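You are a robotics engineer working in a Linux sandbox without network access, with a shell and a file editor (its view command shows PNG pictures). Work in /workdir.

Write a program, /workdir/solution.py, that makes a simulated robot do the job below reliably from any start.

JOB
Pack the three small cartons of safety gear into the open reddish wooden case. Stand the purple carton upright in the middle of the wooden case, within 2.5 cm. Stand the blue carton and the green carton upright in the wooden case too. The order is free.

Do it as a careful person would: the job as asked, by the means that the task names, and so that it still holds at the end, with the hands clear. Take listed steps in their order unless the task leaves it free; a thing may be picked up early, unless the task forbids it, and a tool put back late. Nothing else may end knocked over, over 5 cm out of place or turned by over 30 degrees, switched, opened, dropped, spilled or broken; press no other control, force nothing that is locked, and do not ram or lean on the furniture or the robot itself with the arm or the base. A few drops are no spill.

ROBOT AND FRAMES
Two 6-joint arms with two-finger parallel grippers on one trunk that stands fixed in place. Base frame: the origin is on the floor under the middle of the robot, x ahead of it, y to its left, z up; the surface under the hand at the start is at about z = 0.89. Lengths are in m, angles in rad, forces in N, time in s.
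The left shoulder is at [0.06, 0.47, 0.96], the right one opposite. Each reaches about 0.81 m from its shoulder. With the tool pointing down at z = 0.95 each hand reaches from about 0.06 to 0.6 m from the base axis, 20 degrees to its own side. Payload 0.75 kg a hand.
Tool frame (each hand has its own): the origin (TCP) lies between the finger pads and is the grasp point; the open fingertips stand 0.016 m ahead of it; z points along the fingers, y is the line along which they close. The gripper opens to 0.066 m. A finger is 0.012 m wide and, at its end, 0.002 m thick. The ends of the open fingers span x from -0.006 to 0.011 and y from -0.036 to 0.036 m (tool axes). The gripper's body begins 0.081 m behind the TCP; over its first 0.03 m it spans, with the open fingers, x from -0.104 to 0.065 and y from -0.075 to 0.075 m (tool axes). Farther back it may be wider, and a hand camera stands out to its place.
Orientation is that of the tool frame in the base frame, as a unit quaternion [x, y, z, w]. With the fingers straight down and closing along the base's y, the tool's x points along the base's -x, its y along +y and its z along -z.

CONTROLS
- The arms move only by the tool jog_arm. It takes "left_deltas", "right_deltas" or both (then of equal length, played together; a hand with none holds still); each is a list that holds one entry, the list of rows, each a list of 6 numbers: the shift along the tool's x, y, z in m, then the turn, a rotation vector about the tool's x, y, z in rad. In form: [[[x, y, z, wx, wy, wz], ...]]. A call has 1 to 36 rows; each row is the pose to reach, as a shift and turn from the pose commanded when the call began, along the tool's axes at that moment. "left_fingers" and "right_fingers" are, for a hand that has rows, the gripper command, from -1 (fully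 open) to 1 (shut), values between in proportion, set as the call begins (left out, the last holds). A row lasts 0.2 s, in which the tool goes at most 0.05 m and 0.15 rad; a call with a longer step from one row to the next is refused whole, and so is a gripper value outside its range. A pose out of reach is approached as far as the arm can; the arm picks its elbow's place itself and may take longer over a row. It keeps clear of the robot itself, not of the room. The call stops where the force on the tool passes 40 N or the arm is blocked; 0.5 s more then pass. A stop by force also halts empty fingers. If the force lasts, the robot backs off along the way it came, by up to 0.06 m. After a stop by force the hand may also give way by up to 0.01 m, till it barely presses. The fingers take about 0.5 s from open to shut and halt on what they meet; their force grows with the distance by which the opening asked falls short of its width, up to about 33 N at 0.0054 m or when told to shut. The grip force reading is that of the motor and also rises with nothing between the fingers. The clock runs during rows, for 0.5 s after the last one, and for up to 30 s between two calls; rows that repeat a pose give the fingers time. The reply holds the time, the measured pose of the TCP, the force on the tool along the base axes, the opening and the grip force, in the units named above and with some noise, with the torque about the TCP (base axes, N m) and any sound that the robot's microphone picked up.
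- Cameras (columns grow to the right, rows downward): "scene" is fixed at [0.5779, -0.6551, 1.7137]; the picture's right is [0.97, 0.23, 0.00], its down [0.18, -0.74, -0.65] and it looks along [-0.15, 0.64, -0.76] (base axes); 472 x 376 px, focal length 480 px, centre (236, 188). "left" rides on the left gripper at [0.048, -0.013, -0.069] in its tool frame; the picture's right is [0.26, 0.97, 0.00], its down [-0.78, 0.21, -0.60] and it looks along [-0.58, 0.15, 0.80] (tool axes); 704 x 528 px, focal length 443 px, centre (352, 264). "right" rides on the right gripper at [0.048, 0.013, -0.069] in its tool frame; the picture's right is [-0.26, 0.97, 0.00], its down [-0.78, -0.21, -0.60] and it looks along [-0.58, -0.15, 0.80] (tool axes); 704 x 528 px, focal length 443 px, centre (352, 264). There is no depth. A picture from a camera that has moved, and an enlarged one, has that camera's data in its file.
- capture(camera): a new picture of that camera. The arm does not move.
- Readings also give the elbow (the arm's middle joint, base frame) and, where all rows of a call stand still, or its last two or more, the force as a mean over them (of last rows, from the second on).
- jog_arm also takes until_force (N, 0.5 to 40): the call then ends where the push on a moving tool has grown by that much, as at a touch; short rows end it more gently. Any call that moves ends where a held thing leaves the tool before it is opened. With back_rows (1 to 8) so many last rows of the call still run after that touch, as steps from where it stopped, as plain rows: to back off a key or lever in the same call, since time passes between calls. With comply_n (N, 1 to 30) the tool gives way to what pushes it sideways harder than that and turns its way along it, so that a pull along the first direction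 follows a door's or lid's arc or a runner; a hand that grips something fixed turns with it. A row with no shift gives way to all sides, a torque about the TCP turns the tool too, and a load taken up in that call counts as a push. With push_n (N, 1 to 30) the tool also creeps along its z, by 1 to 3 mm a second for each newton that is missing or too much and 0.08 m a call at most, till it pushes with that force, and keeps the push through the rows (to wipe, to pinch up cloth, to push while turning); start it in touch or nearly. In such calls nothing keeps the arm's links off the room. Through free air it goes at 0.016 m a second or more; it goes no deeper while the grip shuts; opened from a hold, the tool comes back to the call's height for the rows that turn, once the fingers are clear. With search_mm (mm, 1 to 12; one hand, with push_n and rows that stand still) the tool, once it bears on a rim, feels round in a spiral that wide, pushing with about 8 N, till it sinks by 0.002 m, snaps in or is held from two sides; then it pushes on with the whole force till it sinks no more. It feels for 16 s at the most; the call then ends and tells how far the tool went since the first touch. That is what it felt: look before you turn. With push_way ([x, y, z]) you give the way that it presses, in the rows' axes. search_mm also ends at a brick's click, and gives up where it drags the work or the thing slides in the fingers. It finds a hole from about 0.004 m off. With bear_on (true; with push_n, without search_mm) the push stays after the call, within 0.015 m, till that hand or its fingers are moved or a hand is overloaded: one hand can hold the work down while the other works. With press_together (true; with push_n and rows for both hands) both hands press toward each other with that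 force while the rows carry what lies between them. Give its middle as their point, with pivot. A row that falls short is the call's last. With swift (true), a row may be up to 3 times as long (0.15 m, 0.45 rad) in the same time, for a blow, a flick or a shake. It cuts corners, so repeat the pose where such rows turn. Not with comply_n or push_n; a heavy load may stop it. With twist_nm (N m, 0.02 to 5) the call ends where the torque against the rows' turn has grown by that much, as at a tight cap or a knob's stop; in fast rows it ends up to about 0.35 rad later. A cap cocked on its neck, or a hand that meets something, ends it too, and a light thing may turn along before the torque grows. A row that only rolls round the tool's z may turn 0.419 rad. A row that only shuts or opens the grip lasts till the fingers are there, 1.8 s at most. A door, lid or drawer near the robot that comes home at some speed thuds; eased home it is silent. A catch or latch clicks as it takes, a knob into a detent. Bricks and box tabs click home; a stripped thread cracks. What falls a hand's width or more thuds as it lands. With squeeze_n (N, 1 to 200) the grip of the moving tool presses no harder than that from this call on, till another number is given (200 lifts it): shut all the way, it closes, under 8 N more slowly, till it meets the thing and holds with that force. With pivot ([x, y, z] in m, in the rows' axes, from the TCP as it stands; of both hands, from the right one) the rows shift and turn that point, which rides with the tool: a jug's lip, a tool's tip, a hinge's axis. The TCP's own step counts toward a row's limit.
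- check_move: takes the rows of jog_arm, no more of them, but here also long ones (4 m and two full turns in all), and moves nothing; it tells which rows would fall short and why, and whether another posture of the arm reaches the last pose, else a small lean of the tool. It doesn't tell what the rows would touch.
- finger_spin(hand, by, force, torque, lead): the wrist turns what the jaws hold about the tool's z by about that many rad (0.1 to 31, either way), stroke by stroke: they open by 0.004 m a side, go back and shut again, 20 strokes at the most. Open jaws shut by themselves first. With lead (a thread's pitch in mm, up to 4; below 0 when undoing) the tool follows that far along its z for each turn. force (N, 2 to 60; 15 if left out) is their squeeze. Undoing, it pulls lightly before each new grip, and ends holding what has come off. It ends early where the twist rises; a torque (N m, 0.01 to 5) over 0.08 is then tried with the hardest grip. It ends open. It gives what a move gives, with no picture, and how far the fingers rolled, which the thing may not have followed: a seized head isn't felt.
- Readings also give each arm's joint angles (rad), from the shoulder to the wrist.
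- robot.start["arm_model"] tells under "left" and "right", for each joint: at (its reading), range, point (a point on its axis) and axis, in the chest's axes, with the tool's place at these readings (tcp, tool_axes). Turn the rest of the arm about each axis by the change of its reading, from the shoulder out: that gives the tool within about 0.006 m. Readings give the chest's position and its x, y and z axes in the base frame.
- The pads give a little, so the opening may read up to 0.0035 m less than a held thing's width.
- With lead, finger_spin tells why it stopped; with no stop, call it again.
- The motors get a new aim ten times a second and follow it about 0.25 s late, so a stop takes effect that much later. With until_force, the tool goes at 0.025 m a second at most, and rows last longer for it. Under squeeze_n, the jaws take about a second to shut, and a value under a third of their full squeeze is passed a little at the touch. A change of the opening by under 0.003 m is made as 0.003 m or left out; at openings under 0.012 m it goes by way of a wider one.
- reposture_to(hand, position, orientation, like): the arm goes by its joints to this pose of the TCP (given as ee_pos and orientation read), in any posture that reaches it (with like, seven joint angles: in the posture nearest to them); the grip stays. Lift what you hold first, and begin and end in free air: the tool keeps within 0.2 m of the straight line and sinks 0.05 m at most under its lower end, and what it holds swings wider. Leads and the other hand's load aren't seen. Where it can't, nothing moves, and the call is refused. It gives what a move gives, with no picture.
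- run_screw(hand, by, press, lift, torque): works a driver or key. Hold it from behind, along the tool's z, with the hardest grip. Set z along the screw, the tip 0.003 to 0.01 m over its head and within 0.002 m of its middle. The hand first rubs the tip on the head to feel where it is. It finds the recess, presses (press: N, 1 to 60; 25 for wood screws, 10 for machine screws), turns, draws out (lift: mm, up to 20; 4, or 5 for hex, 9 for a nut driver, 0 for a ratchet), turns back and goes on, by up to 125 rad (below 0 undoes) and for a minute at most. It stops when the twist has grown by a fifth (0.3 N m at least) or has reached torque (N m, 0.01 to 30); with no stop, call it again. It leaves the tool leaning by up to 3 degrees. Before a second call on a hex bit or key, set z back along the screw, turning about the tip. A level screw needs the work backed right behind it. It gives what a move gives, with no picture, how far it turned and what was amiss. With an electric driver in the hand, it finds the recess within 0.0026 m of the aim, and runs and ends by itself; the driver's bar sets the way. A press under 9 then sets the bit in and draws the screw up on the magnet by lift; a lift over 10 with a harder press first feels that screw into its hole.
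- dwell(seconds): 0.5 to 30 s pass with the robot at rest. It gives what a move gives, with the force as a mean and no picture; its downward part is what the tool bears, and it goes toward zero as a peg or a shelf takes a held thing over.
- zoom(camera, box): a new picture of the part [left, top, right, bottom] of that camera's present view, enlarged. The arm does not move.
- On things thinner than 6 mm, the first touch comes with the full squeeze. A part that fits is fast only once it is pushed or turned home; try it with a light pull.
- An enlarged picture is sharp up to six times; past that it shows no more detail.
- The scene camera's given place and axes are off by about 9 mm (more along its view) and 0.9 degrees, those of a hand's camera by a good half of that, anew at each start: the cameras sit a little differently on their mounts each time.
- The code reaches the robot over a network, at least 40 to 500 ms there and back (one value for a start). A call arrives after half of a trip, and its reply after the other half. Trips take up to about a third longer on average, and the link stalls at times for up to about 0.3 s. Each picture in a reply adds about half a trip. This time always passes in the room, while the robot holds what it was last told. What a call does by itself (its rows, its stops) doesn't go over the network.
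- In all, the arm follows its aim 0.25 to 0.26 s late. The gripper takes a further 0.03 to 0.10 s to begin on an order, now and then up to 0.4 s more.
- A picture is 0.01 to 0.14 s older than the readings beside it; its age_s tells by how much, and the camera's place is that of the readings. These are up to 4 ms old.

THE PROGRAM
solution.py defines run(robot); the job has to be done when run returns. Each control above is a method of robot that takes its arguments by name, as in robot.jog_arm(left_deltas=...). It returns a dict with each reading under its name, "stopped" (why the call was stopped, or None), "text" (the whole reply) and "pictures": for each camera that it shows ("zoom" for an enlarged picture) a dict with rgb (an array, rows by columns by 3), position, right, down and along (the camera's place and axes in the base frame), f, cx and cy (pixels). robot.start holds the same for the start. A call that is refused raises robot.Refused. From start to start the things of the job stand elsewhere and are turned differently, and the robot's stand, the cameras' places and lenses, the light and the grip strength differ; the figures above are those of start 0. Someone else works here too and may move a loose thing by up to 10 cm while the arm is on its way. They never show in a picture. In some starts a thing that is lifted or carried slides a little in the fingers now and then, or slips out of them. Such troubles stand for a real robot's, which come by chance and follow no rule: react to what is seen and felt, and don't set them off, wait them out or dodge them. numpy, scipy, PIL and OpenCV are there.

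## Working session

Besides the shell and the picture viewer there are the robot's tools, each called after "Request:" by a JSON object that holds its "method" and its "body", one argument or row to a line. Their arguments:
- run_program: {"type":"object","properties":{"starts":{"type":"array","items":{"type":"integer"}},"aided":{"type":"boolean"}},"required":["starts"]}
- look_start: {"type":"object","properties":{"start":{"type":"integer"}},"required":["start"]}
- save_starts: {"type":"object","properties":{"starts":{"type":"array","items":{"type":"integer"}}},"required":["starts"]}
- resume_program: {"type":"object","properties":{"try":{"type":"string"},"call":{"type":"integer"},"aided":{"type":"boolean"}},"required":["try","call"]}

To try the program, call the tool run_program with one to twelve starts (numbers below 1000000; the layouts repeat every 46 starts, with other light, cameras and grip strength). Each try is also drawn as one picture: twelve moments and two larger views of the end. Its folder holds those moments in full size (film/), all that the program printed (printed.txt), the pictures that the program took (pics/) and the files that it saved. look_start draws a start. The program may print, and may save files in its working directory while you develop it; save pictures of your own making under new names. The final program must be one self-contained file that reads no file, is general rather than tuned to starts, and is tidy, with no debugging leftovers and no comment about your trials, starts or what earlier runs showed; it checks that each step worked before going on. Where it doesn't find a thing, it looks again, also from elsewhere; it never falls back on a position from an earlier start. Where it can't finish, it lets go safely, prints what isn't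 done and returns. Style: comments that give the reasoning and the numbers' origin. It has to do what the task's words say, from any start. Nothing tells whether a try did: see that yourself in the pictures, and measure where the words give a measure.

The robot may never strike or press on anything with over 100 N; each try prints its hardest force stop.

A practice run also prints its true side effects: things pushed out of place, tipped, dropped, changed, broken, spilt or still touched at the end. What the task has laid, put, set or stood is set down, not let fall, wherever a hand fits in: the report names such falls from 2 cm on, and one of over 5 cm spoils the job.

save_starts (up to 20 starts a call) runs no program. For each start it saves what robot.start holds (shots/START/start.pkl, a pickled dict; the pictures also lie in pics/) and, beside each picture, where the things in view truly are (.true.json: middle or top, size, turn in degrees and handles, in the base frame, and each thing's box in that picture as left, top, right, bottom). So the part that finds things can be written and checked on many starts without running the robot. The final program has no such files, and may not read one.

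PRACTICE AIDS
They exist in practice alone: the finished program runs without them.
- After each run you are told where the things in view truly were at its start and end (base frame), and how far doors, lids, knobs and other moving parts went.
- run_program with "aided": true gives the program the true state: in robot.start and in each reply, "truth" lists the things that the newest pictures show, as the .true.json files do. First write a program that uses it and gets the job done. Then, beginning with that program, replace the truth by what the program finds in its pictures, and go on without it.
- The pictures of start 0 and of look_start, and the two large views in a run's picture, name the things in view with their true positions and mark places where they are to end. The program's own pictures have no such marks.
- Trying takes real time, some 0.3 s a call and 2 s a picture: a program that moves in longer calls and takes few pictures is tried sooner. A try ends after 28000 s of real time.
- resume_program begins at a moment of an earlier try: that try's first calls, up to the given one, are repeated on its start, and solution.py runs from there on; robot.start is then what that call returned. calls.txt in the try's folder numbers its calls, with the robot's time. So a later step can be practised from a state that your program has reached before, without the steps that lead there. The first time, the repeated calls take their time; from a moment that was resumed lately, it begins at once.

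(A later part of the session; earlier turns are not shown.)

Request:
{"method": "run_program", "body": {
  "starts": [0,1,2,4,5,6],
  "aided": true
}}

```text
start 0: the program ran to its end; ended at 182 s after 188 calls; force stops 0; side effects: none; picture: runs/009_start0/film.png
truly, at the start (base frame, m): box of mask filters middle [0.468, -0.217, 0.94], turned 90.0 degrees; cherry box top [0.673, -0.096, 0.9], turned 133.0 degrees; box of nitrile gloves middle [0.359, -0.194, 0.94], turned -100.0 degrees; box of lens wipes middle [0.445, -0.003, 0.94], turned 68.0 degrees; cherry box middle [0.673, -0.096, 0.925], turned 133.0 degrees
truly, at the end (base frame, m): box of mask filters middle [0.672, -0.094, 0.95], turned 25.0 degrees; cherry box top [0.673, -0.096, 0.9], turned 133.0 degrees; box of nitrile gloves middle [0.639, -0.175, 0.95], turned -153.0 degrees; box of lens wipes middle [0.576, -0.107, 0.95], turned 27.0 degrees; hex bolt middle [0.447, 0.698, 0.898], turned 40.0 degrees; sanding blank middle [0.64, 0.432, 0.905], turned 70.0 degrees
 0.1s
#161   r t155 fingers 66 -> 65.5 force 0.2
#162   r t158 n16 to [445   0 970] miss [-1.5  2.4  6.1] 0.9deg F[2 4 7] open 65.5 q4 40 nl
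#163 look right: c(2,4,-1;-0) p(2,5,-0;1) b(3,5,-0;0) G(-0,3,0;1)  cal lr 0.1s
#164   r t159 n1 to [445   0 970] miss [-1.9 -0.2  2.9] 0.4deg F[-3 -2  4] open 65.5 q4 41
#165   r t161 fingers 0 -> 38.5 force 15.7
#166   r t163 n28 to [ 443   -2 1106] miss [-2.  -3.3 -6.7] 1.2deg F[-16 -18 -12] open 38.5 q4 65
#167 look right: C(2,4,-1;-0) p(2,5,-0;1) b(3,5,-0;0) G*[-3,18,l39](-0,4,-2;2)  cal lr 0.1s
#168 look left: C(2,4,-1;-0) P(2,5,-0;1) B(3,5,-0;0) G*[-2,19,l39](-0,3,0;1)  cal lr 0.1s
PLAN green right lean 39 d19 b2 to (-55,-75) cost 0.0/8.5 0.1s
#169   r t166 n60 to [ 581 -104 1106] miss [-0.9  1.7 -4.1] 0.5deg F[-24 -19 -14] open 38.5 q4 70
#170 look right: c(2,4,-1;-0) p(2,5,-0;1) b(3,5,-0;0) G*[-3,18,l39](1,5,-2;1)  cal lr 0.1s
#171 look left: C(2,4,-1;-0) P(2,5,-0;1) B(3,5,-0;0) G*[-3,19,l39](1,5,-1;1)  cal lr 0.1s
#172 look scene: c(2,4,-1;-0) P(2,5,-0;1) B(3,5,-0;0) g*[-3,19,l39](-0,6,-1;1)  cal lr 0.1s
#173 look left: C(2,4,-1;-0) P(2,5,-0;1) B(3,5,-0;0) G*[-3,20,l39](0,6,-0;1)  cal lr 0.1s
#174   r t170 n21 to [ 580 -104 1005] miss [ 3.  -0.9  1. ] 0.4deg F[3 2 6] open 38.5 q4 47 nl
#175 look right: c(2,4,-1;-0) p(2,5,-0;1) b(3,5,-0;0) G*[-3,19,l40](2,3,1;1)  cal lr 0.1s
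#176 look left: C(2,4,-1;-0) p(2,5,-0;1) b(3,5,-0;0) G*[-4,10,l39](2,4,-7;1)  cal lr 0.1s
#177   r t172 n2 to [ 579 -105 1002] miss [ 2.2 -0.4 -0.9] 0.2deg F[21 16  1] open 38.5 q4 47 nl
#178   r t172 n1 to [ 579 -105  994] miss [0.8 1.6 5. ] 0.7deg F[19 15  2] open 38.5 q4 45 nl
#179   r t173 n1 to [ 579 -105  997] miss [-1.5 -0.6 -1. ] 0.5deg F[ 7  4 -5] open 38.5 q4 47 nl
#180   r t174 fingers 66 -> 66.0 force 0.2
#181   r t176 n11 to [ 577 -104 1042] miss [-0.8  1.3  2.7] 0.6deg F[  0   0 -10] open 66.0 q4 55
#182   r t177 n60 to [ 520 -133 1070] miss [0.1 1.6 2.4] 0.3deg F[-21 -18 -13] open 66.0 q4 87
#183 look scene: c(2,4,-1;-0) P(2,5,-0;1) B(3,5,-0;0) G(2,5,-0;0)  cal lr 0.1s
#184 look right: C(2,4,-1;-0) P(2,5,-0;1) B(3,5,-0;0) G(2,4,-0;-0)  cal lr 0.1s
PLAN none
#185   r t181 n60 to [ 280 -380 1150] miss [ 2.5  0.8 -0.7] 0.4deg F[10  3  8] open 66.0 q4 84
#186 look left: C<675,-92,924> p(2,5,-0;1) b(3,5,-0;0) G(2,4,-0;-0)  cal lr 0.1s
#187 look right: C<675,-92,924> P(2,5,-0;1) B(3,5,-0;0) G(2,4,-0;-0)  cal lr 0.2s
#188 look scene: c<675,-92,924> P(2,5,-0;1) B(3,5,-0;0) G(2,4,-0;-0)  cal lr 0.1s
PLAN none
All cartons are packed.

start 1: the program ran to its end; ended at 160 s after 117 calls; force stops 0; side effects: none; picture: runs/009_start1/film.png
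truly, at the start (base frame, m): box of mask filters middle [0.427, 0.184, 0.94], turned 90.0 degrees; cherry box top [0.635, 0.111, 0.9], turned 177.0 degrees; box of nitrile gloves middle [0.367, -0.168, 0.94], turned 94.0 degrees; box of lens wipes middle [0.339, 0.159, 0.94], turned 75.0 degrees; cherry box middle [0.635, 0.111, 0.925], turned 177.0 degrees
truly, at the end (base frame, m): box of mask filters middle [0.638, 0.108, 0.95], turned 132.0 degrees; cherry box top [0.635, 0.111, 0.9], turned 177.0 degrees; box of nitrile gloves middle [0.6, 0.033, 0.95], turned 164.0 degrees; box of lens wipes middle [0.605, 0.188, 0.95], turned 177.0 degrees; wrench middle [0.389, -0.58, 0.893], turned 20.0 degrees
(3,4,0;0) g*[-16,35,l30](2,2,-3;1)  cal lr 0.1s
PLAN green left lean 30 d35 b16 to (-35,75) cost 0.0/1.3 0.1s
#91   l t130 n60 to [ 591  191 1090] miss [-2.1 -3.  -2.3] 0.9deg F[-26  16 -15] open 38.4 q4 83
#92 look left: c(3,4,-0;-0) P(3,5,0;-0) b(3,4,0;0) G*[-16,35,l30](4,5,-1;0)  cal lr 0.1s
#93 look right: C(3,4,-0;-0) p(3,5,0;-0) B(3,4,0;0) G*[-15,38,l30](3,5,1;0)  cal lr 0.1s
#94 look scene: C(3,4,-0;-0) P(3,4,0;-0) B(3,4,0;0) G*[-15,38,l30](3,5,2;-0)  cal lr 0.1s
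#95   l t133 n1 to [ 592  193 1087] miss [ 0.4 -0.2 -4.2] 0.5deg F[ 29 -18  12] open 38.4 q4 82
#96   l t134 n1 to [ 592  193 1087] miss [ 2.4 -0.1  5.2] 1.0deg F[-2  1 -9] open 38.4 q4 82
#97   l t135 n1 to [ 592  193 1087] miss [-3.1 -0.9 -2.6] 1.1deg F[ 28 -17  11] open 38.4 q4 83
#98   l t136 n1 to [ 592  193 1087] miss [-1.3 -0.1  4.3] 0.4deg F[-2  2 -8] open 38.4 q4 82
#99   l t140 n22 to [592 193 987] miss [-0.1  0.3 -3.9] 0.5deg F[-1  0  4] open 38.4 q4 61 nl
#100 look left: c(3,4,-0;-0) P(3,4,0;-0) b(3,4,0;0) G*[-15,38,l30](3,4,2;-0)  cal lr 0.1s
#101 look right: C(3,4,-0;-0) P(3,4,0;-0) B(3,4,0;0) g*[-15,38,l30](3,4,2;-0)  cal lr 0.1s
#102   l t142 n1 to [592 193 983] miss [-0.5  0.4 -3.7] 0.6deg F[ 24 -14   3] open 38.4 q4 60
#103   l t143 n3 to [592 193 974] miss [ 0.7  1.7 -2. ] 0.2deg F[ 5 -2  6] open 38.4 q4 58 nl
#104   l t144 n1 to [592 193 965] miss [ 1.   1.6 -1.7] 0.3deg F[ 5 -1  8] open 38.7 q4 56 nl
#105   l t145 n1 to [592 193 958] miss [2.4 1.  4.8] 0.7deg F[ 8 -4 14] open 38.7 q4 56 nl
#106   l t146 n1 to [592 193 951] miss [ 4.   0.8 11.6] 1.5deg F[ 9 -6 19] open 38.7 q4 54 nl
#107   l t147 n1 to [592 193 960] miss [2.1 0.8 2.2] 0.4deg F[-17  12  -2] open 38.7 q4 56 nl
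#108   l t149 fingers 60 -> 59.5 force 0.1
#109   l t151 n19 to [ 592  193 1043] miss [-0.3 -0.2 -5.2] 0.7deg F[-22  14 -10] open 59.5 q4 72
#110   l t152 n60 to [ 545  196 1070] miss [ 0.5  1.3 -0.4] 0.4deg F[-26  15 -14] open 59.5 q4 95
#111 look scene: C(3,4,-0;-0) P(3,4,0;-0) B(3,4,0;0) G(3,4,0;-0)  cal lr 0.1s
#112 look left: C(3,4,-1;-0) P(3,5,0;-0) b(3,4,0;0) G(3,4,0;0)  cal lr 0.1s
PLAN none
#113   l t157 n60 to [ 280  380 1150] miss [-2.1  0.7 -0.9] 1.1deg F[ 8 -3  7] open 59.5 q4 86
#114   l t158 fingers 66 -> 65.4 force 0.1
#115 look left: C<638,115,924> P(2,5,0;-0) B(3,4,0;0) G(3,4,0;0)  cal lr 0.1s
#116 look right: C<638,115,924> P(2,5,0;-0) B(3,4,0;0) g(3,4,0;0)  cal lr 0.1s
#117 look scene: C<638,115,924> P(2,5,0;-0) B(3,4,0;0) G(3,4,0;0)  cal lr 0.1s
PLAN none
All cartons are packed.

start 2: the program ran to its end; ended at 146 s after 128 calls; force stops 0; side effects: none; picture: runs/009_start2/film.png
truly, at the start (base frame, m): box of mask filters middle [0.353, 0.04, 0.94], turned 90.0 degrees; cherry box top [0.595, 0.016, 0.9], turned -159.0 degrees; box of nitrile gloves middle [0.484, -0.228, 0.94], turned -160.0 degrees; box of lens wipes middle [0.41, 0.06, 0.94], turned 90.0 degrees; cherry box middle [0.595, 0.016, 0.925], turned -159.0 degrees
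truly, at the end (base frame, m): box of mask filters middle [0.591, 0.02, 0.95], turned 21.0 degrees; box of nitrile gloves middle [0.589, -0.065, 0.95], turned -143.0 degrees; box of lens wipes middle [0.536, 0.073, 0.95], turned 111.0 degrees; wrench middle [0.389, -0.68, 0.893], turned 20.0 degrees; sanding blank middle [0.59, 0.51, 0.905], turned 70.0 degrees
0;2) b(5,8,0;0) G(2,5,0;1)  cal lr 0.1s
#101   l t118 fingers 60 -> 60.0 force 0.0
#102   l t119 n1 to [ 413   66 1042] miss [ 0.5 -1.7 -2.8] 0.6deg F[-15  13  -7] open 60.0 q4 68
#103   l t122 n18 to [413  66 960] miss [-2.  -2.6 -1.3] 0.4deg F[2 0 7] open 60.0 q4 54 nl
#104 look left: c(3,9,-1;1) p(3,8,0;2) b(5,8,0;0) G(2,6,0;1)  cal lr 0.1s
#105   l t124 fingers 0 -> 38.5 force 14.9
#106   l t126 n29 to [ 411   64 1093] miss [-1.7  0.5 -2.4] 0.5deg F[-15  14 -11] open 38.5 q4 77
#107 look left: c(3,9,-1;1) P(3,8,0;1) B(5,8,0;0) G*[0,32,l29](2,5,0;-0)  cal lr 0.1s
#108 look right: C(3,9,-1;1) P(3,8,0;1) B(5,9,0;0) G*[-1,34,l31](2,5,3;-0)  cal lr 0.1s
PLAN green left lean 31 d34 b1 to (-35,75) cost 0.0/2.2 0.2s
#109   l t129 n60 to [ 528   91 1091] miss [-3.6  0.3 -4.6] 1.1deg F[-24  16 -14] open 38.5 q4 83
#110 look left: c(3,9,-1;1) p(3,8,0;1) b(5,9,0;0) G*[0,32,l30](2,8,-2;1)  cal lr 0.1s
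#111 look right: C(3,9,-1;1) P(3,8,0;1) B(5,9,0;0) G*[-0,35,l29](1,7,1;1)  cal lr 0.1s
#112 look scene: C(3,9,-1;1) P(3,8,0;1) B(5,9,0;0) G*[0,34,l29](1,7,0;1)  cal lr 0.1s
#113   l t133 n21 to [538  81 991] miss [-1.1 -1.1 -0.4] 0.3deg F[ 27 -19   4] open 38.5 q4 66 nl
#114 look left: c(3,9,-1;1) p(3,8,0;1) b(5,9,0;0) G*[0,32,l30](1,8,-2;1)  cal lr 0.1s
#115 look right: C(3,9,-1;1) P(3,8,0;1) B(5,8,0;0) G*[-0,26,l29](2,7,-7;1)  cal lr 0.1s
#116   l t135 n2 to [538  81 986] miss [  0.5  -0.5 -13.4] 1.3deg F[-22  15  -7] open 38.5 q4 66 nl
#117   l t135 n1 to [538  81 966] miss [ 1.2 -0.8  1.3] 0.5deg F[ 24 -16   2] open 38.5 q4 62 nl
#118   l t136 n1 to [538  81 959] miss [ 0.1 -1.7  8.3] 0.7deg F[ 22 -16   5] open 38.5 q4 61 nl
#119   l t137 n1 to [538  81 965] miss [ 1.  -1.   1.3] 0.4deg F[-21  14  -2] open 38.5 q4 62 nl
#120   l t139 fingers 66 -> 65.5 force 0.1
#121   l t140 n17 to [ 539   80 1043] miss [ 1.1  1.6 -6.5] 1.2deg F[-23  17  -8] open 65.5 q4 80
#122   l t142 n60 to [ 511  146 1070] miss [ 0.3 -0.2  1.8] 0.6deg F[ 7 -5 -4] open 65.5 q4 96
#123 look scene: C(3,9,-1;1) p(3,8,0;1) B(5,8,0;0) g(2,6,0;1)  cal lr 0.1s
#124 look left: C(3,9,-1;1) P(3,8,0;2) B(4,9,0;0) G(2,8,-0;1)  cal lr 0.1s
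PLAN none
#125   l t145 n60 to [ 280  380 1150] miss [-0.3 -0.1 -0.9] 0.9deg F[10  1  8] open 65.5 q4 84
#126 look left: C<598,25,924> P(3,8,0;2) b(4,9,0;0) G(2,8,-0;1)  cal lr 0.1s
#127 look right: C<598,25,924> P(3,8,0;2) B(4,9,0;0) g(2,8,-0;1)  cal lr 0.1s
#128 look scene: C<598,25,924> P(3,8,0;2) B(4,9,0;0) G(2,8,-0;1)  cal lr 0.1s
PLAN none
All cartons are packed.

start 4: the program ran to its end; ended at 175 s after 150 calls; force stops 0; side effects: none; picture: runs/009_start4/film.png
truly, at the start (base frame, m): box of mask filters middle [0.383, -0.054, 0.94], turned 90.0 degrees; cherry box top [0.65, -0.099, 0.9], turned -59.0 degrees; box of nitrile gloves middle [0.3, -0.187, 0.94], turned -151.0 degrees; box of lens wipes middle [0.282, 0.162, 0.94], turned 168.0 degrees; cherry box middle [0.65, -0.099, 0.925], turned -59.0 degrees
truly, at the end (base frame, m): box of mask filters middle [0.651, -0.099, 0.95], turned 33.0 degrees; cherry box top [0.65, -0.099, 0.9], turned -59.0 degrees; box of nitrile gloves middle [0.605, -0.166, 0.95], turned -179.0 degrees; box of lens wipes middle [0.558, -0.091, 0.95], turned 31.0 degrees; sanding blank middle [0.59, 0.552, 0.905], turned 70.0 degrees
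2 980] miss [ 0.2  0.8 -1.2] 0.4deg F[2 2 6] open 65.5 q4 53 nl
#124 look right: c(4,-1,-1;-0) p(4,-1,1;0) b(3,-0,0;0) G(3,0,-0;-0)  cal lr 0.1s
#125   r t148 fingers 0 -> 38.5 force 13.4
#126   r t150 n29 to [ 337  -21 1113] miss [-2.   0.2 -1.2] 0.3deg F[-12 -17 -11] open 38.5 q4 76
#127 look right: c(4,-1,-1;-0) p(4,-1,1;0) b(3,-0,0;0) G*[-16,12,l31](2,3,-1;-0)  cal lr 0.1s
#128 look left: c(4,-1,-1;-0) P(4,-1,1;0) B(3,-1,0;0) g*[-16,12,l31](3,3,-0;-0)  cal lr 0.2s
PLAN green right lean 31 d12 b16 to (-55,-75) cost 0.0/4.7 0.1s
#129   r t154 n60 to [ 540 -106 1113] miss [-1.2  0.6  0.5] 0.2deg F[-23 -19 -16] open 38.5 q4 83
#130 look right: c(4,-1,-1;-0) p(4,-1,1;0) B(3,-1,0;0) G*[-16,12,l31](4,1,1;-1)  cal lr 0.2s
#131 look left: C(4,-1,-1;-0) P(4,-1,1;0) B(3,-0,0;0) G*[-14,11,l31](3,-0,0;-1)  cal lr 0.1s
#132 look scene: C(4,-1,-1;-0) P(4,-1,1;0) B(3,-0,0;0) G*[-13,11,l30](2,-1,-0;-1)  cal lr 0.1s
#133   r t158 n21 to [ 550  -98 1014] miss [ 0.2 -1.  -2.4] 0.2deg F[24 19  5] open 38.5 q4 61 nl
#134 look right: c(4,-1,-1;-0) p(4,-1,1;0) b(3,-0,0;0) G*[-16,12,l31](5,0,1;-1)  cal lr 0.1s
#135 look left: c(4,-1,-1;-0) P(4,-1,1;0) b(3,-1,0;0) G*[-15,10,l31](4,-0,-1;-0)  cal lr 0.2s
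#136   r t160 n3 to [ 549  -99 1002] miss [ 1.6 -1.1 -0.9] 0.3deg F[23 17  4] open 38.5 q4 57 nl
#137   r t161 n1 to [549 -99 994] miss [-0.  -1.1 -0.5] 0.3deg F[21 17  3] open 38.5 q4 56 nl
#138   r t162 n1 to [549 -99 987] miss [ 1.2 -1.4  2.7] 0.6deg F[ 4  0 10] open 38.5 q4 54 nl
#139   r t163 n1 to [549 -99 980] miss [ 3.1 -0.4  8.3] 1.4deg F[12  9 16] open 38.5 q4 53 nl
#140   r t164 n1 to [549 -99 986] miss [ 1.2 -1.2  2.8] 0.5deg F[-16 -14  -4] open 38.5 q4 54 nl
#141   r t166 fingers 60 -> 59.5 force 0.0
#142   r t167 n12 to [ 550 -100 1043] miss [-0.   1.8  0.2] 0.6deg F[-20 -16  -8] open 59.5 q4 64
#143   r t168 n60 to [ 505 -127 1070] miss [-1.4  1.6  0.9] 0.6deg F[-22 -17 -12] open 59.5 q4 92
#144 look scene: C(4,-1,-1;-0) p(4,-1,1;0) b(3,-1,0;0) G(4,-0,0;0)  cal lr 0.3s
#145 look right: C(4,-1,-1;-0) P(4,-1,1;0) B(3,-1,0;0) G(4,-1,0;0)  cal lr 0.1s
PLAN none
#146   r t172 n60 to [ 280 -380 1150] miss [-1.6 -0.9 -5.3] 0.9deg F[9 2 8] open 59.5 q4 85
#147   r t175 fingers 66 -> 65.5 force 0.0
#148 look left: C<654,-100,924> p(4,-1,1;0) b(3,-1,0;0) G(4,-1,0;0)  cal lr 0.1s
#149 look right: C<654,-100,924> P(4,-1,1;0) B(3,-0,0;0) G(4,-0,0;0)  cal lr 0.1s
#150 look scene: C<654,-100,924> p(4,-1,1;0) b(3,-0,0;0) G(4,-0,0;0)  cal lr 0.3s
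PLAN none
All cartons are packed.

start 5: the program ran to its end; ended at 137 s after 111 calls; force stops 0; side effects: none; picture: runs/009_start5/film.png
truly, at the start (base frame, m): box of mask filters middle [0.297, 0.061, 0.94], turned 90.0 degrees; cherry box top [0.599, -0.155, 0.9], turned 170.0 degrees; box of nitrile gloves middle [0.339, -0.115, 0.94], turned 111.0 degrees; box of lens wipes middle [0.481, 0.072, 0.94], turned -162.0 degrees; cherry box middle [0.599, -0.155, 0.925], turned 170.0 degrees
truly, at the end (base frame, m): box of mask filters middle [0.598, -0.155, 0.95], turned 35.0 degrees; cherry box top [0.599, -0.155, 0.9], turned 170.0 degrees; box of nitrile gloves middle [0.62, -0.236, 0.95], turned 65.0 degrees; box of lens wipes middle [0.576, -0.074, 0.95], turned -175.0 degrees
truly, parts that move: tailstock crank turns from 0 (shut) to 1440 (open) degrees: 0 at the start, 0 to 0 on the way, 0 at the end
ngers 66 -> 65.4 force 0.1
#84   r t104 n1 to [ 483   63 1041] miss [-0.8  3.7  2.1] 0.7deg F[13 26  6] open 65.4 q4 67
#85   r t105 n1 to [ 483   63 1041] miss [-1.   2.5 -7.1] 1.1deg F[17 32  5] open 65.4 q4 66
#86   r t106 n1 to [ 483   63 1041] miss [ 1.  -0.7 -3. ] 0.4deg F[ 0 -2 -7] open 65.4 q4 67
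#87   r t109 n18 to [488  72 960] miss [-0.2 -2.2 -1.7] 0.2deg F[1 2 4] open 65.4 q4 55 nl
#88 look right: C(8,1,-1;0) p(8,0,0;0) b(8,1,0;0) G(7,0,0;0)  cal lr 0.1s
#89   r t112 fingers 0 -> 38.4 force 15.1
#90   r t115 n28 to [ 472   43 1092] miss [ 0.8 -0.8 -2.5] 0.3deg F[-2 -1 -9] open 38.4 q4 70
#91 look right: c(8,1,-1;0) p(8,0,0;0) b(8,1,0;0) G*[-3,33,l50](10,1,1;0)  cal lr 0.1s
#92 look left: C(8,1,-1;0) p(8,0,0;0) b(8,1,0;0) G*[0,35,l49](7,-0,2;0)  cal lr 0.1s
PLAN green right lean 49 d35 b-0 to (-35,75) cost 0.0/1.7 0.2s
#93   r t118 n60 to [ 586  -75 1091] miss [-0.6  1.5 -6.3] 0.8deg F[24 28  9] open 38.4 q4 69
#94 look right: c(8,1,-1;0) p(8,0,0;0) b(8,1,0;0) G*[-3,35,l50](9,0,2;1)  cal lr 0.1s
#95 look left: C(8,1,-1;0) P(8,0,0;0) B(9,1,0;0) G*[-3,34,l50](9,-0,1;1)  cal lr 0.1s
#96 look scene: C(8,1,-1;0) p(8,0,0;0) B(8,1,0;0) G*[-3,34,l49](9,-0,1;0)  cal lr 0.3s
#97   r t123 n20 to [582 -74 991] miss [ 0.8 -0.7  3.7] 0.6deg F[3 4 6] open 38.4 q4 52 nl
#98 look right: c(8,1,-1;0) p(8,0,0;0) b(8,1,0;0) G*[-3,34,l49](8,0,2;0)  cal lr 0.1s
#99 look left: C(8,1,-1;0) p(8,0,0;0) b(8,1,0;0) G*[-3,31,l49](8,0,-1;0)  cal lr 0.1s
#100   r t125 n4 to [583 -74 981] miss [ 2.2 -0.4  5.9] 0.8deg F[4 3 6] open 38.4 q4 51 nl
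#101   r t126 n1 to [583 -74 979] miss [ 2.2 -0.6  6.2] 0.8deg F[4 3 5] open 38.4 q4 51 nl
#102   r t127 n1 to [583 -74 984] miss [ 0.9 -0.2  1.3] 0.2deg F[-3 -3  0] open 38.4 q4 51 nl
#103   r t128 fingers 66 -> 66.0 force 0.2
#104   r t130 n13 to [ 583  -74 1041] miss [-0.5  1.2 -6.7] 0.8deg F[-12 -14  -7] open 66.0 q4 60
#105   r t131 n60 to [ 503  -86 1070] miss [ 1.9 -0.3  4.2] 0.9deg F[-18 -19 -12] open 66.0 q4 93
#106 look scene: C(9,1,-1;0) P(8,-0,0;0) B(9,1,0;0) G(8,1,0;1)  cal lr 0.1s
#107 look right: C(9,1,-1;0) P(8,-0,0;0) B(9,1,0;0) G(8,1,0;0)  cal lr 0.1s
PLAN none
#108   r t136 n60 to [ 280 -380 1150] miss [ 3.8 -0.6  3. ] 0.4deg F[8 2 8] open 66.0 q4 87
#109 look left: C<608,-154,924> p(8,-0,0;0) B(9,1,0;0) G(8,1,0;0)  cal lr 0.1s
#110 look right: C<608,-154,924> P(8,0,0;0) B(9,1,0;-0) G(8,1,0;0)  cal lr 0.1s
#111 look scene: C<608,-154,924> P(8,0,0;0) B(9,1,0;-0) G(8,1,0;0)  cal lr 0.1s
PLAN none
All cartons are packed.

start 6: the program ran to its end; ended at 91 s after 69 calls; force stops 0; side effects: box mask filters was dropped, not set down; picture: runs/009_start6/film.png
truly, at the start (base frame, m): box of mask filters middle [0.312, -0.195, 0.94], turned 90.0 degrees; cherry box top [0.688, -0.069, 0.9], turned -17.0 degrees; box of nitrile gloves middle [0.47, -0.129, 0.94], turned 81.0 degrees; box of lens wipes middle [0.284, 0.016, 0.94], turned -48.0 degrees; cherry box middle [0.688, -0.069, 0.925], turned -17.0 degrees
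truly, at the end (base frame, m): box of mask filters middle [0.464, -0.085, 0.94], turned 80.0 degrees; cherry box top [0.688, -0.069, 0.9], turned -17.0 degrees; box of nitrile gloves middle [0.528, -0.14, 0.943], turned 73.0 degrees; box of lens wipes middle [0.634, -0.127, 0.95], turned -151.0 degrees; hex bolt middle [0.397, 0.648, 0.898], turned 40.0 degrees; sanding blank middle [0.59, 0.474, 0.905], turned 70.0 degrees
-0.2 -1.6] 0.3deg F[-16 -20 -11] open 38.4 q4 91
#43 look right: c<689,-69,924> p(-1,-0,0;0) b(-59,11,-3;8) g*[2,32,l41](-2,-1,-1;-1)  cal lr 0.1s
#44 look left: C<689,-69,924> P(-1,-0,0;0) b(-59,11,-3;8) G*[3,32,l41](-2,-2,0;-1)  cal lr 0.3s
PLAN green right lean 41 d32 b-3 to (35,75) cost 0.0/1.2 0.9s
#46   r t67 n60 to [ 627 -136 1093] miss [-0.6  0.1  0.2] 0.6deg F[-27 -16 -14] open 38.4 q4 66
#47 look right: c(1,-0,-1;0) p(-1,-0,0;0) b(-59,11,-3;8) G*[2,33,l40](-1,-3,2;0)  cal lr 0.1s
#48 look left: C(1,-1,-1;0) P(-1,-0,0;0) b(-59,11,-3;8) G*[1,32,l40](0,-2,1;1)  cal lr 0.3s
#49 look scene: C(1,-1,-1;0) p(-1,-0,0;0) b(-59,11,-3;8) g*[1,32,l40](0,-2,1;1)  cal lr 0.3s
#50   r t69 n1 to [ 622 -139 1093] miss [ 0.9 -2.  -4.5] 0.7deg F[31 19 11] open 38.4 q4 67
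#51   r t70 n1 to [ 622 -139 1093] miss [-2.5  2.2  2.4] 0.9deg F[31 20 11] open 38.4 q4 67
#52   r t70 n1 to [ 622 -139 1093] miss [-1.4  0.3  2.2] 0.3deg F[-14  -8  -6] open 38.4 q4 67
#53   r t74 n22 to [ 634 -131  993] miss [ 0.6 -0.2 -5.4] 0.6deg F[28 18  3] open 38.4 q4 48 nl
#54 look right: c(1,-1,-1;0) p(-1,-0,0;0) b(-59,11,-3;8) G*[2,33,l40](0,-3,1;0)  cal lr 0.1s
#55 look left: C(1,-1,-1;0) P(-1,-0,0;0) b(-59,11,-3;8) g*[2,33,l40](0,-3,1;0)  cal lr 0.3s
#56   r t75 n1 to [ 635 -131  987] miss [-0.   0.2 -2.7] 0.6deg F[26 16  3] open 38.4 q4 47
#57   r t76 n3 to [ 635 -131  979] miss [-0.9  2.1 -4. ] 0.6deg F[28 16  1] open 38.4 q4 44 nl
#58   r t77 n1 to [ 635 -131  968] miss [-0.9  1.1  1. ] 0.4deg F[27 17  3] open 38.4 q4 42 nl
#59   r t78 n1 to [ 635 -131  961] miss [1.3 0.5 8.1] 1.2deg F[-6 -4 11] open 38.4 q4 41 nl
#60   r t79 n1 to [ 635 -131  967] miss [0.5 1.6 1.3] 0.4deg F[-24 -14  -4] open 38.4 q4 43 nl
#61   r t82 fingers 66 -> 65.6 force 0.0
#62   r t84 n16 to [ 635 -129 1043] miss [-0.3  1.7  0.3] 0.5deg F[-25 -16  -9] open 65.6 q4 59
#63   r t85 n60 to [ 563 -170 1070] miss [2.1 0.8 1.8] 0.7deg F[ 6  4 -5] open 65.6 q4 88
#64 look scene: C(1,-1,-1;0) P(-1,-1,0;0) b(-59,11,-3;8) G(-3,0,0;1)  cal lr 0.2s
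#65 look right: C(1,-1,-1;0) p(-2,-1,0;0) b(-59,11,-3;8) G(-2,-1,1;1)  cal lr 0.1s
PLAN none
#66   r t90 n60 to [ 280 -380 1150] miss [-0.4 -0.7 -2.7] 0.5deg F[9 3 7] open 65.6 q4 83
#67 look left: C<689,-70,924> P(-1,-1,0;0) b(-59,11,-3;8) g(-2,-1,1;1)  cal lr 0.3s
#68 look right: C<688,-70,924> P(-2,-1,0;0) b(-59,11,-3;8) G(-2,-1,1;1)  cal lr 0.3s
#69 look scene: C<688,-70,924> P(-2,-1,0;0) b(-59,11,-3;8) G(-2,-1,1;1)  cal lr 0.2s
PLAN none
Not done: purple, blue not packed.
```

View /workdir/runs/009_start6/film.png

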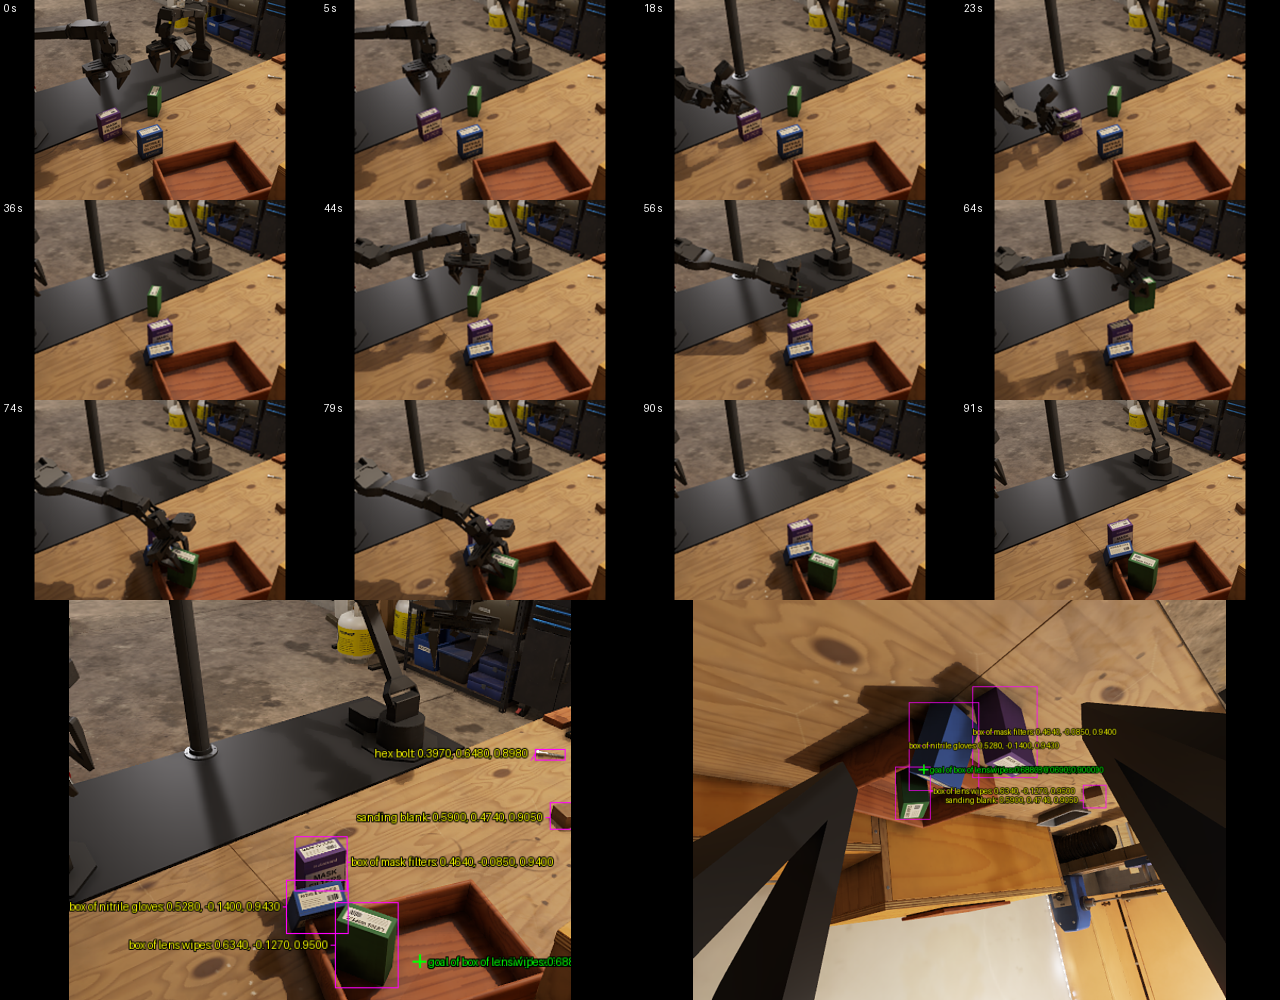

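```bash
cd /workdir && head -48 runs/009_start6/printed.txt | cut -c1-170; grep -n "Trying\|STOPPED\|PLAN" runs/009_start[01245]/printed.txt | cut -c1-200
```

```text
#0 look scene: C(18,-13,-0;0) B(10,-8,-0;0) G(11,-9,-0;0)  cal  0.6s
#0 look left: C(9,-12,0;0) b(1,-8,-0;1) G(-1,-8,-0;-0)  cal l 0.1s
#0 look right: C(6,-8,-0;-0) P(-1,-2,-0;-1) B(1,-4,1;-1) g(-0,-4,-0;-0)  cal lr 0.3s
#2   l t5 n60 to [ 280  380 1150] miss [ 2.5  0.9 -1.3] 0.6deg F[ 8 -2  7] open 66.0 q4 84
#4   r t9 n60 to [ 280 -380 1150] miss [ 2.5 -0.2 -0.8] 0.6deg F[9 2 8] open 66.0 q4 83
#5 look left: C<689,-70,924> p(-3,-0,-0;-0) B(-2,0,1;0) G(-2,-3,0;1)  cal lr 0.2s
#6 look right: C<689,-69,924> P(-2,-0,-0;-0) B(-1,0,1;0) G(-1,-2,0;1)  cal lr 0.1s
#7 look scene: C<689,-69,924> P(-2,-0,-0;-0) B(-1,0,1;0) G(-1,-2,0;1)  cal lr 0.1s
PLAN purple right lean 60 d30 b-0 to (-0,0) cost 0.0/2.3 0.4s
#8   r t12 n60 to [ 310 -287 1070] miss [ 0.6 -1.  -2.4] 0.3deg F[-10  -5  -6] open 66.0 q4 79
#9   r t13 fingers 66 -> 66.0 force 0.1
#10 look scene: C<689,-69,924> P(-1,-0,-0;-0) B(-0,0,1;0) G(-1,-2,0;1)  cal lr 0.1s
#11 look right: c<690,-69,924> P(-1,0,-0;-0) B(-0,0,0;0) G(-1,-2,0;1)  cal lr 0.1s
#12   r t16 n60 to [ 311 -195 1045] miss [ 1.1 -1.6 -1.8] 0.4deg F[ 1 -1  7] open 66.0 q4 59
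#13 look scene: C(2,-0,-1;1) P(-1,0,-0;-0) B(0,0,1;0) G(-1,-2,0;1)  cal lr 0.1s
#14 look right: c(2,0,-1;1) P(-1,0,-0;-0) B(-0,0,1;-0) G(-1,-1,0;0)  cal lr 0.1s
#15   r t18 fingers 66 -> 66.0 force 0.0
#16   r t20 n18 to [ 311 -195  960] miss [-0.5  1.6 -0.3] 0.6deg F[ 1 -1  7] open 66.0 q4 53 nl
#17 look right: c(2,0,-1;1) P(-1,1,-0;-0) B(-0,1,1;-0) g(-1,-1,0;0)  cal lr 0.1s
#18   r t23 fingers 0 -> 38.4 force 13.7
#19   r t26 n29 to [ 310 -194 1092] miss [-2.2  0.4  0.7] 0.6deg F[  0   2 -10] open 38.4 q4 62
#20 look right: c(2,0,-1;1) p*[1,33,l60](-1,-5,54;-0) b(-0,1,1;-0) g(-1,-1,0;0)  cal lr 0.1s
#21 look left: C(1,0,-1;1) p*[1,33,l60](-1,-5,53;-0) B(-0,0,1;-0) G(-1,-1,0;0)  cal lr 0.1s
PLAN purple right lean 60 d33 b-1 to (-0,0) cost 0.0/2.2 0.4s
   STOPPED stopped in row 14 (right hand): the held thing left the tool; the commanded pose is now the measured one
Trying anew: the right arm was stopped in row 14 (right hand): the held thing left the tool; the commanded pose is now the measured one
#23   r t32 fingers 55 -> 54.4 force 0.0
#25   r t36 n60 to [ 280 -380 1150] miss [ 1.1  1.4 -1.8] 0.7deg F[8 1 8] open 54.4 q4 83
#26   r t39 fingers 66 -> 65.6 force 0.1
#27 look left: C<689,-69,924> P(0,-1,-0;0) b(-58,11,-2;8) G(-1,-1,0;0)  cal lr 0.4s
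#28 look right: C<689,-69,924> P(-0,0,0;0) b(-58,11,-2;8) G(-1,-1,0;0)  cal lr 0.3s
#29 look scene: C<689,-69,924> P(-0,0,0;0) b(-58,11,-3;8) G(-1,-1,0;0)  cal lr 0.2s
PLAN green right lean 40 d30 b-0 to (35,75) cost 0.0/1.7 0.6s
#30   r t44 n60 to [ 329  -36 1070] miss [ 0.3 -2.4  2.4] 0.4deg F[-15 -21 -12] open 65.6 q4 102
#31   r t45 fingers 66 -> 65.6 force 0.1
#32 look scene: C(2,0,-1;1) P(-0,-0,0;0) b(-58,11,-3;8) G(-1,-1,0;0)  cal lr 0.3s
#33 look right: c(1,-0,-1;1) p(-1,-0,0;0) b(-59,11,-3;8) G(-2,-1,0;0)  cal lr 0.1s
#34   r t48 n60 to [ 282   15 1042] miss [ 0.9 -0.7  5.2] 0.6deg F[16 20  5] open 65.6 q4 83
#35 look scene: C(1,-0,-1;1) P(-1,-0,0;0) b(-59,11,-3;8) G(-2,-1,0;0)  cal lr 0.3s
#36 look right: c(1,-0,-1;1) p(-1,-0,0;0) b(-59,11,-3;8) G(-2,-1,0;0)  cal lr 0.1s
#37   r t50 fingers 66 -> 65.6 force 0.0
#38   r t50 n1 to [ 282   15 1050] miss [0.3 0.4 0.8] 0.7deg F[-14 -19  -8] open 65.6 q4 84
#39   r t54 n19 to [282  15 960] miss [-2.4  2.3 -0.2] 0.6deg F[3 4 6] open 65.6 q4 72 nl
#40 look right: c(1,-0,-1;0) p(-1,-0,0;0) b(-59,11,-3;8) G(-2,-1,0;0)  cal lr 0.1s
#41   r t56 fingers 0 -> 38.4 force 14.2
#42   r t58 n28 to [ 280   17 1093] miss [-1.2 -0.2 -1.6] 0.3deg F[-16 -20 -11] open 38.4 q4 91
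#43 look right: c<689,-69,924> p(-1,-0,0;0) b(-59,11,-3;8) g*[2,32,l41](-2,-1,-1;-1)  cal lr 0.1s
#44 look left: C<689,-69,924> P(-1,-0,0;0) b(-59,11,-3;8) G*[3,32,l41](-2,-2,0;-1)  cal lr 0.3s
runs/009_start0/printed.txt:9:PLAN purple right lean 50 d40 b-0 to (0,-0) cost 0.0/0.9 0.5s
runs/009_start0/printed.txt:26:PLAN purple right lean 43 d29 b-4 to (-44,-227) cost 0.0/0.0 0.3s
runs/009_start0/printed.txt:52:PLAN purple right lean 50 d40 b-0 to (0,0) cost 0.0/1.0 0.6s
runs/009_start0/printed.txt:70:PLAN purple right lean 43 d29 b-3 to (-43,-227) cost 0.0/0.0 0.3s
runs/009_start0/printed.txt:91:PLAN purple right lean 50 d40 b-0 to (0,0) cost 0.0/1.0 0.6s
runs/009_start0/printed.txt:107:PLAN purple right lean 50 d42 b2 to (0,0) cost 0.0/0.9 0.3s
runs/009_start0/printed.txt:128:PLAN blue right lean 40 d40 b-0 to (35,-75) cost 0.0/2.3 0.3s
runs/009_start0/printed.txt:145:PLAN blue right lean 40 d40 b0 to (35,-75) cost 0.0/2.3 0.4s
runs/009_start0/printed.txt:163:PLAN green right lean 40 d20 b-0 to (-55,-75) cost 0.0/8.6 0.3s
runs/009_start0/printed.txt:179:PLAN green right lean 39 d19 b2 to (-55,-75) cost 0.0/8.5 0.1s
runs/009_start0/printed.txt:196:PLAN none
runs/009_start0/printed.txt:201:PLAN none
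runs/009_start1/printed.txt:9:PLAN purple left lean 40 d30 b15 to (0,-0) cost 0.6/0.2 1.0s
runs/009_start1/printed.txt:25:PLAN purple left lean 40 d32 b17 to (0,-0) cost 0.0/0.3 0.3s
runs/009_start1/printed.txt:43:PLAN blue left lean 50 d30 b-0 to (-35,-75) cost 0.9/1.6 0.3s
runs/009_start1/printed.txt:61:PLAN blue left lean 51 d24 b-1 to (-35,-75) cost 0.0/1.7 0.3s
runs/009_start1/printed.txt:80:PLAN green left lean 30 d40 b15 to (-35,75) cost 0.0/1.8 0.2s
runs/009_start1/printed.txt:96:PLAN green left lean 30 d35 b16 to (-35,75) cost 0.0/1.3 0.1s
runs/009_start1/printed.txt:119:PLAN none
runs/009_start1/printed.txt:125:PLAN none
runs/009_start2/printed.txt:9:PLAN purple right lean 60 d10 b15 to (0,0) cost 14.2/1.7 1.0s
runs/009_start2/printed.txt:24:PLAN purple right lean 61 d9 b13 to (0,0) cost 0.0/2.4 0.5s
runs/009_start2/printed.txt:42:PLAN blue right lean 40 d30 b15 to (-35,-75) cost 0.2/1.3 0.5s
runs/009_start2/printed.txt:56:   STOPPED stopped in row 7 (right hand): the held thing left the tool; the commanded pose is now the measured one
runs/009_start2/printed.txt:57:Trying anew: the right arm was stopped in row 7 (right hand): the held thing left the tool; the commanded pose is now the measured one
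runs/009_start2/printed.txt:64:PLAN blue right lean 40 d30 b15 to (-35,-75) cost 0.4/1.3 0.6s
runs/009_start2/printed.txt:81:PLAN blue right lean 40 d26 b16 to (-35,-75) cost 0.0/1.3 0.2s
runs/009_start2/printed.txt:98:PLAN green left lean 30 d30 b-0 to (-35,75) cost 1.6/3.2 0.2s
runs/009_start2/printed.txt:116:PLAN green left lean 31 d34 b1 to (-35,75) cost 0.0/2.2 0.2s
runs/009_start2/printed.txt:133:PLAN none
runs/009_start2/printed.txt:138:PLAN none
runs/009_start4/printed.txt:9:PLAN purple right lean 40 d30 b15 to (0,0) cost 0.9/0.4 0.7s
runs/009_start4/printed.txt:24:PLAN purple right lean 40 d33 b15 to (0,0) cost 0.0/0.3 0.4s
runs/009_start4/printed.txt:50:PLAN blue right lean 40 d40 b-0 to (35,-75) cost 0.1/3.2 0.4s
runs/009_start4/printed.txt:66:PLAN blue right lean 40 d41 b2 to (35,-75) cost 0.0/3.7 0.6s
runs/009_start4/printed.txt:84:PLAN green left lean 30 d40 b-0 to (-176,-206) cost 0.0/0.0 0.5s
runs/009_start4/printed.txt:102:PLAN green left lean 30 d40 b2 to (-242,-221) cost 0.0/0.0 1.3s
runs/009_start4/printed.txt:121:PLAN green right lean 30 d10 b15 to (-55,-75) cost 0.0/3.9 1.2s
runs/009_start4/printed.txt:137:PLAN green right lean 31 d12 b16 to (-55,-75) cost 0.0/4.7 0.1s
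runs/009_start4/printed.txt:155:PLAN none
runs/009_start4/printed.txt:161:PLAN none
runs/009_start5/printed.txt:9:PLAN purple right lean 30 d40 b-0 to (0,-0) cost 0.0/0.0 1.3s
runs/009_start5/printed.txt:25:PLAN purple right lean 29 d38 b-0 to (0,0) cost 0.0/0.0 0.5s
runs/009_start5/printed.txt:45:PLAN blue right lean 40 d40 b-0 to (35,-75) cost 0.0/1.6 0.5s
runs/009_start5/printed.txt:60:PLAN blue right lean 40 d42 b1 to (35,-75) cost 0.0/1.6 0.4s
runs/009_start5/printed.txt:81:PLAN green right lean 50 d30 b-0 to (-35,75) cost 0.9/1.6 0.2s
runs/009_start5/printed.txt:99:PLAN green right lean 49 d35 b-0 to (-35,75) cost 0.0/1.7 0.2s
runs/009_start5/printed.txt:115:PLAN none
runs/009_start5/printed.txt:120:PLAN none
```

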